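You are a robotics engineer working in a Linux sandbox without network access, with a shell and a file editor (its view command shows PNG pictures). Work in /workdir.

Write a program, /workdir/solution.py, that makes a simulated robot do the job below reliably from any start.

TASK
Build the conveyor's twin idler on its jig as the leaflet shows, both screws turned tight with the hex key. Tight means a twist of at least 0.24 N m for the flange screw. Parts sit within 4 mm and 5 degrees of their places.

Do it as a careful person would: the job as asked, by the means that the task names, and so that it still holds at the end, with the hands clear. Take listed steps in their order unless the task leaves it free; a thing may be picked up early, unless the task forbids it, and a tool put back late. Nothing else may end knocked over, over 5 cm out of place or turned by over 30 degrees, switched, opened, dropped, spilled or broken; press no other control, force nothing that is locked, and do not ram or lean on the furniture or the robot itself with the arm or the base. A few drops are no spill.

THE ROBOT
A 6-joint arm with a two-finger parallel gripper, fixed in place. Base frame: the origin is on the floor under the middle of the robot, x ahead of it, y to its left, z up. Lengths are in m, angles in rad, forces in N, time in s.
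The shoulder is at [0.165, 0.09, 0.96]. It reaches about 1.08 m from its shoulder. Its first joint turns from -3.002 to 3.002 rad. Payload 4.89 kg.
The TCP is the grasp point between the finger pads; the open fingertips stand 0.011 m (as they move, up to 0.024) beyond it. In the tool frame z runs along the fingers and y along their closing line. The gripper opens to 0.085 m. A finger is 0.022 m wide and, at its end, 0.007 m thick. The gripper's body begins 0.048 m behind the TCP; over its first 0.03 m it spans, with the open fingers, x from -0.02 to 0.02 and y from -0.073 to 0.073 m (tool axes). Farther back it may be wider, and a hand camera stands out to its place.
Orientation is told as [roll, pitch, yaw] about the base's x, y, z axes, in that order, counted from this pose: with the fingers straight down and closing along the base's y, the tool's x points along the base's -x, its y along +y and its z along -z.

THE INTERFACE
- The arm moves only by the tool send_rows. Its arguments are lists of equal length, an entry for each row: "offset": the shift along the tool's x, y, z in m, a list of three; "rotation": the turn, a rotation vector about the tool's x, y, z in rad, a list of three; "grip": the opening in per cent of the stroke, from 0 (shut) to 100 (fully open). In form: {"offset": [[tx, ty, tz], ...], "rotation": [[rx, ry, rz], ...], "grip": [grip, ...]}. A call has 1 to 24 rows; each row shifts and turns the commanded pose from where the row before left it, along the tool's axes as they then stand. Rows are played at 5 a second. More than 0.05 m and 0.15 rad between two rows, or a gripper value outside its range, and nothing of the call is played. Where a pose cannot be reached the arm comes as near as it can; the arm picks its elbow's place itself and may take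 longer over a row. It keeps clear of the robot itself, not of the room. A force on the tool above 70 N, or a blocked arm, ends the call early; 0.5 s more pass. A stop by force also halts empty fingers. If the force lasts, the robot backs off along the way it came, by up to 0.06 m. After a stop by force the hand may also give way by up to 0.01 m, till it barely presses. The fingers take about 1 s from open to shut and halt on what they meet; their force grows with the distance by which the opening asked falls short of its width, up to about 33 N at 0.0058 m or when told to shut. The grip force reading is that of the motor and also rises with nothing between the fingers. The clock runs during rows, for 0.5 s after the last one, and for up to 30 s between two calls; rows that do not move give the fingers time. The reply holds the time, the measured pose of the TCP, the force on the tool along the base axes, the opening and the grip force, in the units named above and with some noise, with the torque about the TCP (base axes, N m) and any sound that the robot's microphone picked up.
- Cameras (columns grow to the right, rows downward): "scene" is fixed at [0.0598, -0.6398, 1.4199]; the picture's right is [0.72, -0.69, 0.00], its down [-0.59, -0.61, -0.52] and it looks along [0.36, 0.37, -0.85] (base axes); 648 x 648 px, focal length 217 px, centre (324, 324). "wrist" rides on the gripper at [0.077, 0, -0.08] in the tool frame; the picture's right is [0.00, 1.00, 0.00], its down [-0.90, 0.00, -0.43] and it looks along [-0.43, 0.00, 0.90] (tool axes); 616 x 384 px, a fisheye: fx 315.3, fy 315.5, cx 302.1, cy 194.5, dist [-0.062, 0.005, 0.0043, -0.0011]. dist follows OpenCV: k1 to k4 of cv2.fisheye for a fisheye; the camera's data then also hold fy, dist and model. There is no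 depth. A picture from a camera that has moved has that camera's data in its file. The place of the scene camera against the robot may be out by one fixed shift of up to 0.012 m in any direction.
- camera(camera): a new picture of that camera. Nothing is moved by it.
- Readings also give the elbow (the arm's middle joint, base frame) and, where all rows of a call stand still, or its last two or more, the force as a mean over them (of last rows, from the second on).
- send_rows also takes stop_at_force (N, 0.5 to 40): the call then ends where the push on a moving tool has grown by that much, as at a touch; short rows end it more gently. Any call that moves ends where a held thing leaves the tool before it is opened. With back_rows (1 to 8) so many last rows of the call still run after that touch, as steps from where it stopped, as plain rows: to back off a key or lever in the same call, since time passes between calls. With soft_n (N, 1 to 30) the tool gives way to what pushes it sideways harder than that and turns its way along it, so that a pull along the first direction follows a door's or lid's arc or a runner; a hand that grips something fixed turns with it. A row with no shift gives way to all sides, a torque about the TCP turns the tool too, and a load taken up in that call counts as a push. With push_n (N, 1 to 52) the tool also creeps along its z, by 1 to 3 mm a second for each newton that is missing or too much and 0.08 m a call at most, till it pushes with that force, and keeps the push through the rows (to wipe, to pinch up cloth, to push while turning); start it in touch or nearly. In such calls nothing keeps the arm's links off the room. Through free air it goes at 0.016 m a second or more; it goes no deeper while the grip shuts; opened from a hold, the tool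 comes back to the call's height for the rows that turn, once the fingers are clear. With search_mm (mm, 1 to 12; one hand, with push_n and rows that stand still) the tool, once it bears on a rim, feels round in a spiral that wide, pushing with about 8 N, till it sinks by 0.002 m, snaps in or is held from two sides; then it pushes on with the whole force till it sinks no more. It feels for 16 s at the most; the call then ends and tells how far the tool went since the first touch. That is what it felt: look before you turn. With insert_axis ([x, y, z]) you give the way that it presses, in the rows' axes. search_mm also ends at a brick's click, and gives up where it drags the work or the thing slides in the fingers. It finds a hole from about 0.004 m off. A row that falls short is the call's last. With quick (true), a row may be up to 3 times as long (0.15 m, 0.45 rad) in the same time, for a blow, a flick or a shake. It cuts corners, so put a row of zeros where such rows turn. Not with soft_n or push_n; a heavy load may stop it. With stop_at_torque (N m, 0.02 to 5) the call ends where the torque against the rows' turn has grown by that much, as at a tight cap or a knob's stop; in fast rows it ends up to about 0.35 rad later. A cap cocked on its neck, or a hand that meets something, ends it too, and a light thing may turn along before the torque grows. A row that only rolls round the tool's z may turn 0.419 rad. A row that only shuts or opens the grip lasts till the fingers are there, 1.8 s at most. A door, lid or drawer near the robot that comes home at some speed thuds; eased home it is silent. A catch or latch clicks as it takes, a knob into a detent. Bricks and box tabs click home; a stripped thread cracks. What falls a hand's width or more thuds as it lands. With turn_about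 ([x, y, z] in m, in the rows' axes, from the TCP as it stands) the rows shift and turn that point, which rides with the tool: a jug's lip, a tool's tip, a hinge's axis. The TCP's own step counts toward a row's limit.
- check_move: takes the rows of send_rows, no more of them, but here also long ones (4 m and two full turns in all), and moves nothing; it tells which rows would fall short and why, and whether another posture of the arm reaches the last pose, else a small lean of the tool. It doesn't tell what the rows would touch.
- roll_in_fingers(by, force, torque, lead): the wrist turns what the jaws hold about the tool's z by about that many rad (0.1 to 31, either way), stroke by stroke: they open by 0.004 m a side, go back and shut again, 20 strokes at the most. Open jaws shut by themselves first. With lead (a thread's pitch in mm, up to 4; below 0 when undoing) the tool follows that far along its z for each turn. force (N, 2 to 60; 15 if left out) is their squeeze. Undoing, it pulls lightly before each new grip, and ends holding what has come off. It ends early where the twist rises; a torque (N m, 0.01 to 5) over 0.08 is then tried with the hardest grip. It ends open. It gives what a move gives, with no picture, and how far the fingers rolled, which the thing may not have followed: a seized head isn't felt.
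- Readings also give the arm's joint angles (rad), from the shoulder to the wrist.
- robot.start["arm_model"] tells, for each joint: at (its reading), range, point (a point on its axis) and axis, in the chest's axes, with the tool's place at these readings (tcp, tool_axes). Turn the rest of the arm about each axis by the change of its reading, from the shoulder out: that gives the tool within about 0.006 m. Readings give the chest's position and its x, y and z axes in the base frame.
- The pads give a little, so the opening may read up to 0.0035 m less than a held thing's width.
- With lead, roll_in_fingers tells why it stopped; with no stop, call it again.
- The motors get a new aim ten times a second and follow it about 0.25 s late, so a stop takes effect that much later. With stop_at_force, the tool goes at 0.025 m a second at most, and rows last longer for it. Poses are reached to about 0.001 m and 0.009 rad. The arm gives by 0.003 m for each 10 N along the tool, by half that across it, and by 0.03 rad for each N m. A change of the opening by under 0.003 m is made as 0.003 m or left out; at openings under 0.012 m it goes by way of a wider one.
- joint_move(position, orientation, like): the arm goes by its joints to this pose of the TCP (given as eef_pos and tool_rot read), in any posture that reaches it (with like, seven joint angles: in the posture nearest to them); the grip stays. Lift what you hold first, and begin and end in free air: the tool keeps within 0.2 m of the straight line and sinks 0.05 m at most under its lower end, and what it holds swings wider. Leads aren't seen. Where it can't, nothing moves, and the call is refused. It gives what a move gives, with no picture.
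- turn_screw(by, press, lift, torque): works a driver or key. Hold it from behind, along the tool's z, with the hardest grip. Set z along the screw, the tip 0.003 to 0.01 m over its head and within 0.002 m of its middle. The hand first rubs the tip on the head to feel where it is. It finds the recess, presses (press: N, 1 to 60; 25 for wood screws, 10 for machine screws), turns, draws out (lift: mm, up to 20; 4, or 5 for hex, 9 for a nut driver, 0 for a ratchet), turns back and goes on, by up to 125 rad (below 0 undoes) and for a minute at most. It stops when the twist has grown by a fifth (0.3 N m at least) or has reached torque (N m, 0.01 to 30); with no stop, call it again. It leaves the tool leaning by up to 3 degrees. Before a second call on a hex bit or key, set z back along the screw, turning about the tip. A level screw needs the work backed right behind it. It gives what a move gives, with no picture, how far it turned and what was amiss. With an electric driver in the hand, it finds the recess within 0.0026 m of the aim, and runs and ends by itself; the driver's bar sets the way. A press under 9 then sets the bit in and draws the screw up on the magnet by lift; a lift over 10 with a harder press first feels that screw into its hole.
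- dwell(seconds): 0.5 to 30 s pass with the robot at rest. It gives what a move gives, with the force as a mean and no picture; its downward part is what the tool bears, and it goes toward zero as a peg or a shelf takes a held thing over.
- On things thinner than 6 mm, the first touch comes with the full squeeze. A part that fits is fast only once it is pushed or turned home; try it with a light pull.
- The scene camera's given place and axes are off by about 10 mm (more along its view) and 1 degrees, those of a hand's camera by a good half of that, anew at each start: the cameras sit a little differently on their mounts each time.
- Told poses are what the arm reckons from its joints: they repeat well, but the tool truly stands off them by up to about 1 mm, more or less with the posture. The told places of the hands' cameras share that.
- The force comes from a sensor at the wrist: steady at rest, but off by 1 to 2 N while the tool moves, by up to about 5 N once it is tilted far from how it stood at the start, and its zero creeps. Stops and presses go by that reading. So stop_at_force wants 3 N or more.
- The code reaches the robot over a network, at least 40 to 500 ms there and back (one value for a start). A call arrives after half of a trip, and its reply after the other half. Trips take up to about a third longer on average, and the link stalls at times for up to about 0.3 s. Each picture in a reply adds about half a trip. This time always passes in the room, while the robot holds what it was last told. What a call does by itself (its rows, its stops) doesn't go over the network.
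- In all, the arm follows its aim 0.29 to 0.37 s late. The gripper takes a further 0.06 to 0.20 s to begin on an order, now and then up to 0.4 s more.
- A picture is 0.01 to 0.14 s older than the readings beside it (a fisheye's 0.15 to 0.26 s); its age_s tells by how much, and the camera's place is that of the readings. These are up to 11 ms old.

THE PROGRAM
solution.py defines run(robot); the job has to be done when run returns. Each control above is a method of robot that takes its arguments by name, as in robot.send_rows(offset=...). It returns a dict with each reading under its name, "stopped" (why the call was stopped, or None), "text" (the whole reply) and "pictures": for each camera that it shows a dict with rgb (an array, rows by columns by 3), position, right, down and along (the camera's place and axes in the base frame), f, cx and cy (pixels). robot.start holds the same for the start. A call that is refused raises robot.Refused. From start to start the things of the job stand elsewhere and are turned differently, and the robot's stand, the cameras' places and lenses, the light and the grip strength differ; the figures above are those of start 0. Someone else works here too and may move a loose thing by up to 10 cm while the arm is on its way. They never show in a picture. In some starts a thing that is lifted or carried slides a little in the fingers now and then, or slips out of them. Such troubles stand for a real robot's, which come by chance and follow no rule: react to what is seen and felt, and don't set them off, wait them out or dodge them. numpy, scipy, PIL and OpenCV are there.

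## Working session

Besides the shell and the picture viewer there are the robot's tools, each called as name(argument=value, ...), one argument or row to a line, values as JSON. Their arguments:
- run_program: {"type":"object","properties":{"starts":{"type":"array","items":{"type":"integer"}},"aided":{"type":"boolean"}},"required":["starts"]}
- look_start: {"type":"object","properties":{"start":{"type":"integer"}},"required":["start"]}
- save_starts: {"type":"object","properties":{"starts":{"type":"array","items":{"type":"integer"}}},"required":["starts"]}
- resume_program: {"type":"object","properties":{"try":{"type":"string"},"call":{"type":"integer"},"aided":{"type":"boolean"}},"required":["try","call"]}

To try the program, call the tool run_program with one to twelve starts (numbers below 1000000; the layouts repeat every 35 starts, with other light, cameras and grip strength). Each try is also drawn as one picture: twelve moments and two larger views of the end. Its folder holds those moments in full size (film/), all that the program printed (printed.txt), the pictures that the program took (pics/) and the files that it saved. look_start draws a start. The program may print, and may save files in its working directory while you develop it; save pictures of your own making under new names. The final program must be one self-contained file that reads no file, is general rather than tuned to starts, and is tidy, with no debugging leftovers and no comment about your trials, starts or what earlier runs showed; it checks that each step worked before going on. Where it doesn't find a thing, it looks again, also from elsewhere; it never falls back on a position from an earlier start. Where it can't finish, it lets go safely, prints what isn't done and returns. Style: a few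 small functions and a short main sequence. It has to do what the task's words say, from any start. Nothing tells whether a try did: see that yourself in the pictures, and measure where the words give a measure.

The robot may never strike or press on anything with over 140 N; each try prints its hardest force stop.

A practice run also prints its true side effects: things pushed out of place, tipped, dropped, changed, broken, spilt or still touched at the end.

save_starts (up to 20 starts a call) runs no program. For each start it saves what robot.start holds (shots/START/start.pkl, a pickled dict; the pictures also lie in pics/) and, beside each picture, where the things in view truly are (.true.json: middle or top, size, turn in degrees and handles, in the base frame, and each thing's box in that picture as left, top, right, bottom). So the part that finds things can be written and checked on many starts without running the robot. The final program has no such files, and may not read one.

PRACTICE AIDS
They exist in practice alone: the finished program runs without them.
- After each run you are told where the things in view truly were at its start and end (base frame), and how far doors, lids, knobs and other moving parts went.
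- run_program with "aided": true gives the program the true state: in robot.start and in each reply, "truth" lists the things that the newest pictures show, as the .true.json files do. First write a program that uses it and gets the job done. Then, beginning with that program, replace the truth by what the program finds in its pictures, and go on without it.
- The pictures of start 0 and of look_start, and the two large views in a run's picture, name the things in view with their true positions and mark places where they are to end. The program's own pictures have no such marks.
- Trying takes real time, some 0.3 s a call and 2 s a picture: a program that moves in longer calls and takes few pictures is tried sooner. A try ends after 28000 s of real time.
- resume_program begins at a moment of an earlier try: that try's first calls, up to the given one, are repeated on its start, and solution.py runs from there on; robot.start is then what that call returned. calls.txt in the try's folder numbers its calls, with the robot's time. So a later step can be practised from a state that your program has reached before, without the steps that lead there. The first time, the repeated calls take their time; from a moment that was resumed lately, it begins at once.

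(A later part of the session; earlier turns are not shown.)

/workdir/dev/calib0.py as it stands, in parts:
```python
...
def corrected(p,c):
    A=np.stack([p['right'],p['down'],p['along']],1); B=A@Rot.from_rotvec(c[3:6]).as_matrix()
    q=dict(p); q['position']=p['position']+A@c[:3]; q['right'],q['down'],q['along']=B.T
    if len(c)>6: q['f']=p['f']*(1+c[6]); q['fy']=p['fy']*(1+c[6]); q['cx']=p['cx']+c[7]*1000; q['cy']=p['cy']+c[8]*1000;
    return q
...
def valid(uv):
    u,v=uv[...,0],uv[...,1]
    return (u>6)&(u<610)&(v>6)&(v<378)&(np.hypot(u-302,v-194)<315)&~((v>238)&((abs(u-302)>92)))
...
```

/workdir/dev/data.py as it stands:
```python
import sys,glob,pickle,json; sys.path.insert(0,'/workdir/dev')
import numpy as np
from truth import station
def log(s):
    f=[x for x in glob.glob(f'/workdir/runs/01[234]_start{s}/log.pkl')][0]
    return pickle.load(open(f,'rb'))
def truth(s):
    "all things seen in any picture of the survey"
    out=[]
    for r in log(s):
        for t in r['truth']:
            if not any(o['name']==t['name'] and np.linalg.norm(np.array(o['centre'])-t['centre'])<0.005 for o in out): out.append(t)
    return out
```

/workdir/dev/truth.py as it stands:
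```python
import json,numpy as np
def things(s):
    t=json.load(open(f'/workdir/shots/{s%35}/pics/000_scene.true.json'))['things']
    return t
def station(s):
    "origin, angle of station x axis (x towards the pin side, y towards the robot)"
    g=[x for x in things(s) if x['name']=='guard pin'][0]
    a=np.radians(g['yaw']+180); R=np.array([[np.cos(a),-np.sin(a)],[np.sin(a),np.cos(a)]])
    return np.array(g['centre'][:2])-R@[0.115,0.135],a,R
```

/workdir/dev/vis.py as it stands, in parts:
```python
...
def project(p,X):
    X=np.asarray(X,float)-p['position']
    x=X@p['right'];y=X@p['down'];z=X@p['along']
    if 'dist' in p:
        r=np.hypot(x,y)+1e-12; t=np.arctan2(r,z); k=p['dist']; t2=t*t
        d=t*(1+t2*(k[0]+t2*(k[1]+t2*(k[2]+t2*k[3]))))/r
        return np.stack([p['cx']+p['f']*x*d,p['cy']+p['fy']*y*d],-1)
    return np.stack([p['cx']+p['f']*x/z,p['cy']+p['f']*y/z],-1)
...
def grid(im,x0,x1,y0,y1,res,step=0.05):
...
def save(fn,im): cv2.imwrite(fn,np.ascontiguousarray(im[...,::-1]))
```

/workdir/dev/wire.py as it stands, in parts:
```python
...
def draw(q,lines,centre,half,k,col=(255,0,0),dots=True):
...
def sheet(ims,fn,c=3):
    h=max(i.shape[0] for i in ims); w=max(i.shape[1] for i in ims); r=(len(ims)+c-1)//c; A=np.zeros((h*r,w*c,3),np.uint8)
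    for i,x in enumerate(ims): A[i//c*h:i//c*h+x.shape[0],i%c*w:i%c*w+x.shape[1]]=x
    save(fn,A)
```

run_program(
  starts=[18,53],
  aided=true,
)

```text
start 18: the program ran to its end; ended at 5 s after 44 calls; force stops 0; side effects: none; picture: runs/015_start18/film.png
truly, at the start (base frame, m): bearing block middle [0.329, -0.414, 0.727], turned -89.0 degrees; belt pulley middle [0.582, -0.393, 0.726], turned -121.0 degrees; belt pulley middle [0.65, -0.7, 0.726], turned -106.0 degrees; short spacer middle [0.344, -0.615, 0.724], turned -57.0 degrees; short spacer middle [0.382, -0.497, 0.73], turned 87.0 degrees; belt pulley middle [0.238, -0.66, 0.726], turned -121.0 degrees; belt pulley middle [0.497, -0.512, 0.732], turned -133.0 degrees; long spacer middle [0.532, -0.674, 0.73], turned 95.0 degrees; long spacer middle [0.417, -0.698, 0.73], turned 23.0 degrees; belt pulley middle [0.642, -0.495, 0.726], turned -34.0 degrees; belt pulley middle [0.245, -0.517, 0.731], turned 94.0 degrees; bearing block middle [-0.028, -0.629, 0.727], turned 15.0 degrees; guard pin middle [0.44, -0.403, 0.774], turned -180.0 degrees; flange screw middle [0.185, -0.418, 0.754], turned -180.0 degrees; flange screw middle [0.145, -0.418, 0.754], turned -180.0 degrees; t-handle hex key middle [0.095, -0.418, 0.776], turned -90.0 degrees
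truly, at the end (base frame, m): bearing block middle [0.329, -0.414, 0.727], turned -89.0 degrees; belt pulley middle [0.582, -0.393, 0.726], turned -121.0 degrees; belt pulley middle [0.65, -0.7, 0.726], turned -106.0 degrees; short spacer middle [0.344, -0.615, 0.724], turned -57.0 degrees; short spacer middle [0.382, -0.497, 0.73], turned 87.0 degrees; belt pulley middle [0.238, -0.66, 0.726], turned -121.0 degrees; belt pulley middle [0.497, -0.512, 0.732], turned -133.0 degrees; long spacer middle [0.532, -0.674, 0.73], turned 95.0 degrees; long spacer middle [0.417, -0.698, 0.73], turned 23.0 degrees; belt pulley middle [0.642, -0.495, 0.726], turned -34.0 degrees; belt pulley middle [0.245, -0.517, 0.731], turned 94.0 degrees; bearing block middle [-0.028, -0.629, 0.727], turned 15.0 degrees; guard pin middle [0.44, -0.403, 0.774], turned -180.0 degrees; flange screw middle [0.185, -0.418, 0.754], turned -180.0 degrees; flange screw middle [0.145, -0.418, 0.754], turned -180.0 degrees; t-handle hex key middle [0.095, -0.418, 0.776], turned -90.0 degrees
[0.72, 0.733]}, {'name': 'belt pulley', 'centre': [0.245, -0.517, 0.731], 'size': [0.035, 0.035, 0.013], 'yaw': 94.0, 'tilt': 18, 'foot_top_z': [0.719, 0.743]}, {'name': 'bearing block', 'centre': [-0.028, -0.629, 0.727], 'size': [0.115, 0.041, 0.014], 'yaw': 15.0, 'tilt': 0, 'foot_top_z': [0.72, 0.734]}, {'name': 'guard pin', 'centre': [0.44, -0.403, 0.774], 'size': [0.018, 0.018, 0.108], 'yaw': -180.0, 'tilt': 0, 'foot_top_z': [0.72, 0.828]}, {'name': 'flange screw', 'centre': [0.185, -0.418, 0.754], 'size': [0.021, 0.021, 0.02], 'yaw': -180.0, 'tilt': 0, 'foot_top_z': [0.744, 0.764]}, {'name': 'flange screw', 'centre': [0.145, -0.418, 0.754], 'size': [0.021, 0.021, 0.02], 'yaw': -180.0, 'tilt': 0, 'foot_top_z':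 [0.744, 0.764]}, {'name': 't-handle hex key', 'centre': [0.095, -0.418, 0.776], 'size': [0.07, 0.016, 0.105], 'yaw': -90.0, 'tilt': 0, 'foot_top_z': [0.724, 0.829]}], 'pictures': {}}
0.45 0.76 -93 [-1.93  0.33 -0.93] would fall short: row 1 (row 1: the arm would meet the robot's body; short by 0.011 m and 0.0 rad; no clear posture reaches the last pose from here; it does with the tool
0.6 0.76 -101 [-1.99  0.49 -0.99] would fall short: row 1 (row 1: the arm would meet the robot's body; short by 0.016 m and 0.0 rad; no clear posture reaches the last pose from here; it does with the tool
0.8 0.76 -117 [-2.21  0.69 -1.21] would fall short: row 1 (row 1: the arm would meet the robot's body; short by 0.273 m and 0.0 rad; another posture of the arm reaches the last pose)
0.45 0.9 -101 [-2.07  0.38 -1.07] would fall short: row 1 (row 1: the arm would meet the robot's body; short by 0.028 m and 0.0 rad; no clear posture reaches the last pose from here; it does with the tool
0.6 0.9 -97 [-1.92  0.52 -0.92] would fall short: row 1 (row 1: the arm would meet the robot's body; short by 0.018 m and 0.0 rad; no clear posture reaches the last pose from here; it does with the tool
0.8 0.9 -113 [-2.14  0.71 -1.14] would fall short: row 1 (row 1: the arm would meet the robot's body; short by 0.214 m and 0.0 rad; another posture of the arm reaches the last pose)
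0.45 1.12 -97 [-2.    0.52 -1.  ] would fall short: row 1 (row 1: the arm would meet the robot's body; short by 0.02 m and 0.0 rad; no clear posture reaches the last pose from here; it does with the tool 
0.6 1.12 -101 [-1.99  0.63 -0.99] would fall short: row 1 (row 1: the arm would meet the robot's body; short by 0.007 m and 0.0 rad; no clear posture reaches the last pose from here; it does with the tool

start 53: the program ran to its end; ended at 17 s after 44 calls; force stops 0; side effects: none; picture: runs/015_start53/film.png
truly, at the start (base frame, m): bearing block middle [0.329, -0.414, 0.727], turned -89.0 degrees; belt pulley middle [0.582, -0.393, 0.726], turned -121.0 degrees; belt pulley middle [0.65, -0.7, 0.726], turned -106.0 degrees; short spacer middle [0.344, -0.615, 0.724], turned -57.0 degrees; short spacer middle [0.382, -0.497, 0.73], turned 87.0 degrees; belt pulley middle [0.238, -0.66, 0.726], turned -121.0 degrees; belt pulley middle [0.497, -0.512, 0.732], turned -133.0 degrees; long spacer middle [0.532, -0.674, 0.73], turned 95.0 degrees; long spacer middle [0.417, -0.698, 0.73], turned 23.0 degrees; belt pulley middle [0.642, -0.495, 0.726], turned -34.0 degrees; belt pulley middle [0.245, -0.517, 0.731], turned 94.0 degrees; bearing block middle [-0.028, -0.629, 0.727], turned 15.0 degrees; guard pin middle [0.44, -0.403, 0.774], turned -180.0 degrees; flange screw middle [0.185, -0.418, 0.754], turned -180.0 degrees; flange screw middle [0.145, -0.418, 0.754], turned -180.0 degrees; t-handle hex key middle [0.095, -0.418, 0.776], turned -90.0 degrees
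truly, at the end (base frame, m): bearing block middle [0.329, -0.414, 0.727], turned -89.0 degrees; belt pulley middle [0.582, -0.393, 0.726], turned -121.0 degrees; belt pulley middle [0.65, -0.7, 0.726], turned -106.0 degrees; short spacer middle [0.344, -0.615, 0.724], turned -57.0 degrees; short spacer middle [0.382, -0.497, 0.73], turned 87.0 degrees; belt pulley middle [0.238, -0.66, 0.726], turned -121.0 degrees; belt pulley middle [0.497, -0.512, 0.732], turned -133.0 degrees; long spacer middle [0.532, -0.674, 0.73], turned 95.0 degrees; long spacer middle [0.417, -0.698, 0.73], turned 23.0 degrees; belt pulley middle [0.642, -0.495, 0.726], turned -34.0 degrees; belt pulley middle [0.245, -0.517, 0.731], turned 94.0 degrees; bearing block middle [-0.028, -0.629, 0.727], turned 15.0 degrees; guard pin middle [0.44, -0.403, 0.774], turned -180.0 degrees; flange screw middle [0.185, -0.418, 0.754], turned -180.0 degrees; flange screw middle [0.145, -0.418, 0.754], turned -180.0 degrees; t-handle hex key middle [0.095, -0.418, 0.776], turned -90.0 degrees
[0.72, 0.733]}, {'name': 'belt pulley', 'centre': [0.245, -0.517, 0.731], 'size': [0.035, 0.035, 0.013], 'yaw': 94.0, 'tilt': 18, 'foot_top_z': [0.719, 0.743]}, {'name': 'bearing block', 'centre': [-0.028, -0.629, 0.727], 'size': [0.115, 0.041, 0.014], 'yaw': 15.0, 'tilt': 0, 'foot_top_z': [0.72, 0.734]}, {'name': 'guard pin', 'centre': [0.44, -0.403, 0.774], 'size': [0.018, 0.018, 0.108], 'yaw': -180.0, 'tilt': 0, 'foot_top_z': [0.72, 0.828]}, {'name': 'flange screw', 'centre': [0.185, -0.418, 0.754], 'size': [0.021, 0.021, 0.02], 'yaw': -180.0, 'tilt': 0, 'foot_top_z': [0.744, 0.764]}, {'name': 'flange screw', 'centre': [0.145, -0.418, 0.754], 'size': [0.021, 0.021, 0.02], 'yaw': -180.0, 'tilt': 0, 'foot_top_z':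 [0.744, 0.764]}, {'name': 't-handle hex key', 'centre': [0.095, -0.418, 0.776], 'size': [0.07, 0.016, 0.105], 'yaw': -90.0, 'tilt': 0, 'foot_top_z': [0.724, 0.829]}], 'pictures': {}}
0.45 0.76 -93 [-1.93  0.33 -0.93] would fall short: row 1 (row 1: the arm would meet the robot's body; short by 0.011 m and 0.0 rad; no clear posture reaches the last pose from here; it does with the tool
0.6 0.76 -101 [-1.99  0.49 -0.99] would fall short: row 1 (row 1: the arm would meet the robot's body; short by 0.017 m and 0.0 rad; no clear posture reaches the last pose from here; it does with the tool
0.8 0.76 -117 [-2.21  0.69 -1.21] would fall short: row 1 (row 1: the arm would meet the robot's body; short by 0.273 m and 0.0 rad; another posture of the arm reaches the last pose)
0.45 0.9 -101 [-2.07  0.38 -1.07] would fall short: row 1 (row 1: the arm would meet the robot's body; short by 0.028 m and 0.0 rad; no clear posture reaches the last pose from here; it does with the tool
0.6 0.9 -97 [-1.92  0.52 -0.92] would fall short: row 1 (row 1: the arm would meet the robot's body; short by 0.017 m and 0.0 rad; no clear posture reaches the last pose from here; it does with the tool
0.8 0.9 -113 [-2.14  0.71 -1.14] would fall short: row 1 (row 1: the arm would meet the robot's body; short by 0.214 m and 0.0 rad; another posture of the arm reaches the last pose)
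0.45 1.12 -97 [-2.    0.52 -1.  ] would fall short: row 1 (row 1: the arm would meet the robot's body; short by 0.02 m and 0.0 rad; no clear posture reaches the last pose from here; it does with the tool 
0.6 1.12 -101 [-1.99  0.63 -0.99] would fall short: row 1 (row 1: the arm would meet the robot's body; short by 0.004 m and 0.0 rad; no clear posture reaches the last pose from here; it does with the tool
```

```bash
cd /workdir
cat > dev/crop.py <<'E'
from data import *; from wire import *; from calib0 import valid
name=sys.argv[1]; ims=[]
for s in map(int,sys.argv[2:]):
    L=log(s)[2:]; T=[t for t in truth(s) if t['name']==name]; T.sort(key=lambda t:-t['tilt'])
    for t in (T[0],T[-1]):
        c=np.array(t['centre']); P=[r['pictures']['wrist'] for r in L]
        P=[p for p in P if valid(project(p,c)) and (c-p['position'])@p['along']>0]; P.sort(key=lambda p:np.linalg.norm(p['position']-c))
        for p in (P*2)[:6]:
            im=draw(p,[],c,28,4); d=p['position']-c
            cv2.putText(im,'%d t%d a%d'%(s,t['tilt'],np.degrees(np.arccos(d[2]/np.linalg.norm(d)))),(2,12),0,0.45,(255,0,0)); ims.append(im)
sheet(ims,'/workdir/pics/crop.png',6)
E
python3 dev/crop.py 'belt pulley' 1 16 26
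```

```text
(no output)
```

View /workdir/pics/crop.png

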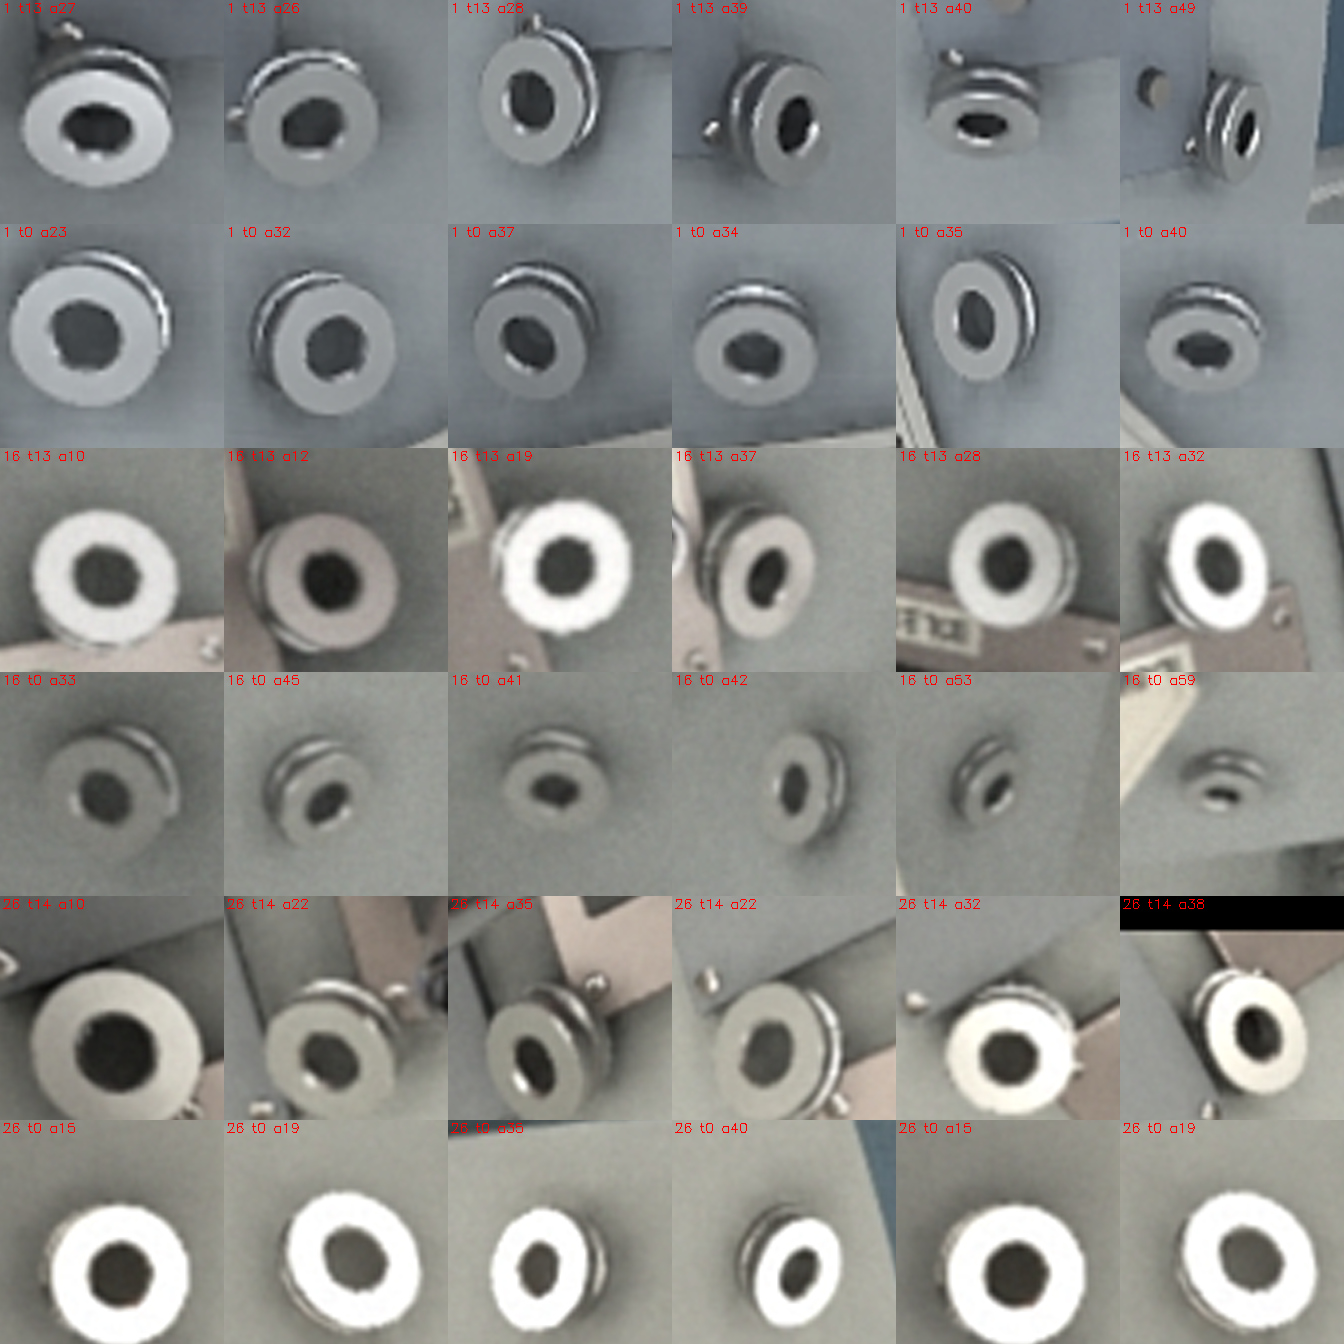

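```bash
cd /workdir && sed -i 's/draw(p,\[\],c,28,4)/draw(p,[],c,int(os.environ.get("H",28)),int(os.environ.get("K",4)))/; s/^name=/import os\nname=/' dev/crop.py && H=24 K=4 python3 dev/crop.py 'long spacer' 12 7 && mv pics/crop.png pics/crop1.png && H=24 K=4 python3 dev/crop.py 'short spacer' 5 20 && python3 -c "
import cv2,numpy as np
cv2.imwrite('pics/crop.png',np.vstack([cv2.imread('pics/crop1.png'),cv2.imread('pics/crop.png')]))"
```

```text
(no output)
```

View /workdir/pics/crop.png

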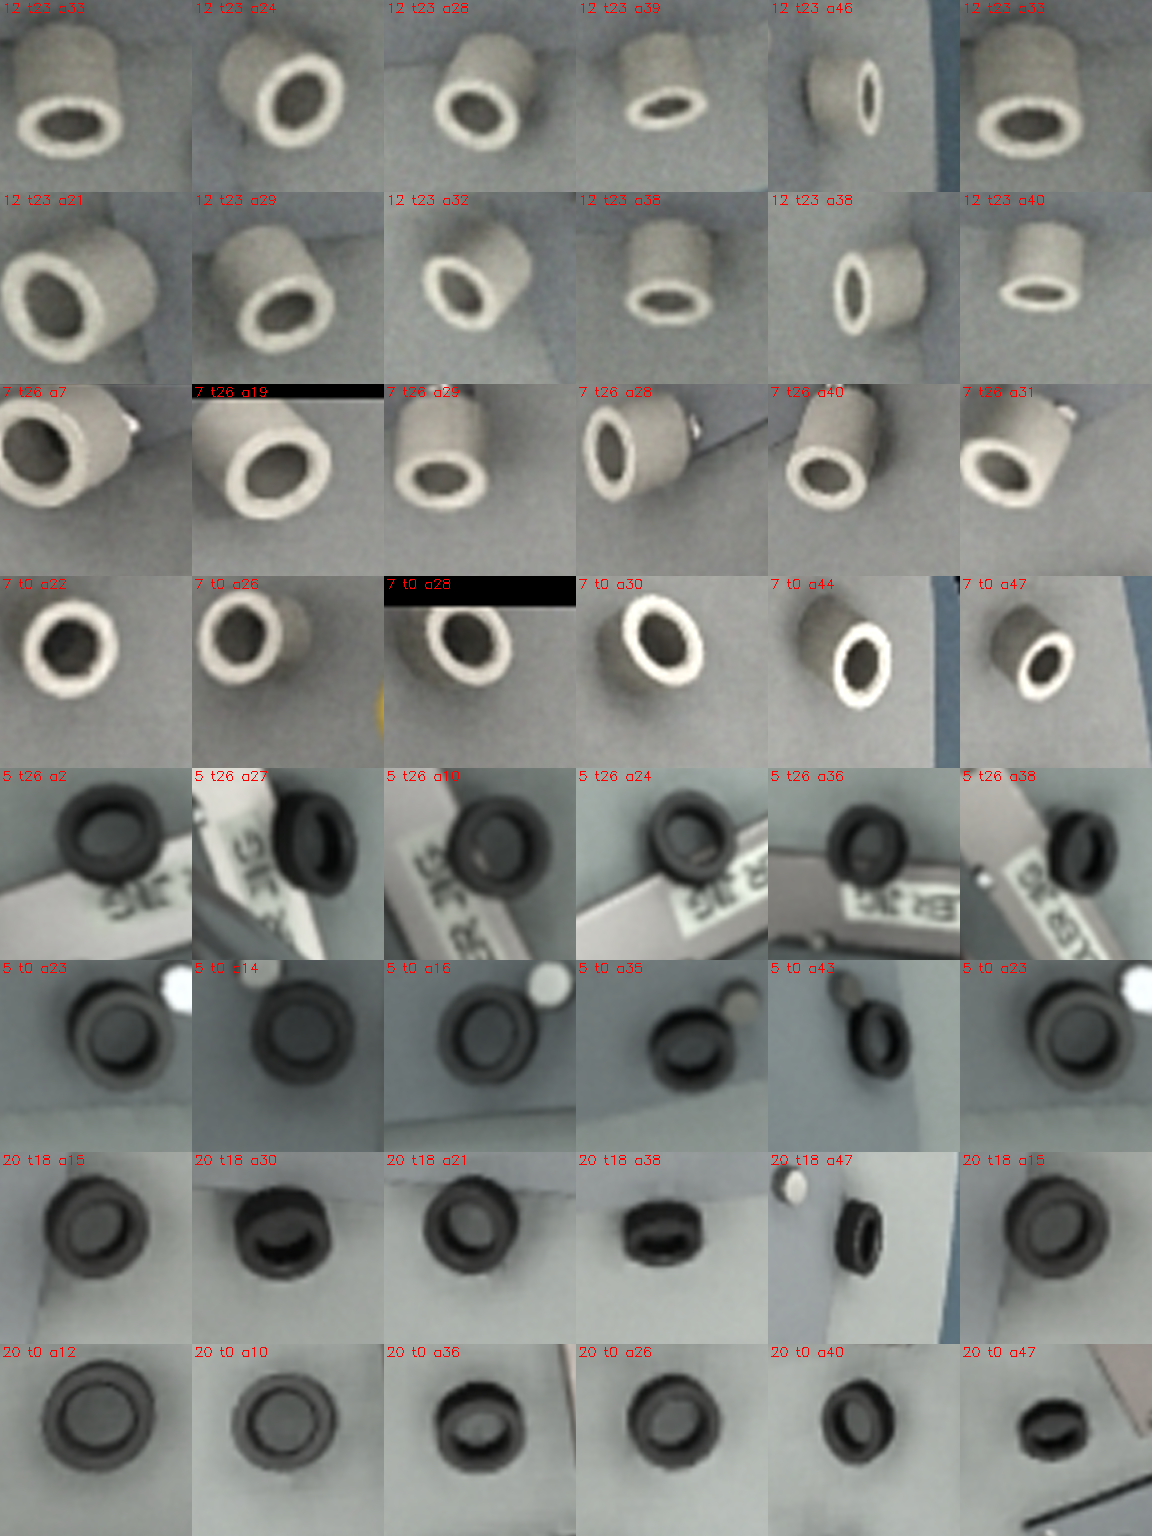

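```bash
cd /workdir && H=64 K=2 python3 dev/crop.py 'bearing block' 9 22 && cat > dev/comp.py <<'E'
from data import *; from wire import *; from calib0 import valid
s=int(sys.argv[1]); z=0.72+float(sys.argv[2]); O,a,R=station(s); P=[r['pictures']['wrist'] for r in log(s)[2:]]
res=0.0005; xs=np.arange(-0.42,0.36,res); ys=np.arange(0.22,-0.28,-res); G=np.stack(np.meshgrid(xs,ys),-1); X=np.concatenate([G@R.T+O,np.full(G.shape[:2]+(1,),z)],-1)
A=0;W=1e-9
for p in P:
    uv=project(p,X).astype(np.float32); d=p['position']-X; w=valid(uv)*(d[...,2]/np.linalg.norm(d,axis=-1))**30
    A=A+cv2.remap(p['rgb'],uv[...,0],uv[...,1],cv2.INTER_CUBIC)*w[...,None]; W=W+w
save('/workdir/pics/comp.png',grid((A/W[...,None]).astype(np.uint8),-0.42,0.36,-0.28,0.22,res))
E
python3 dev/comp.py 22 0.006
```

```text
(no output)
```

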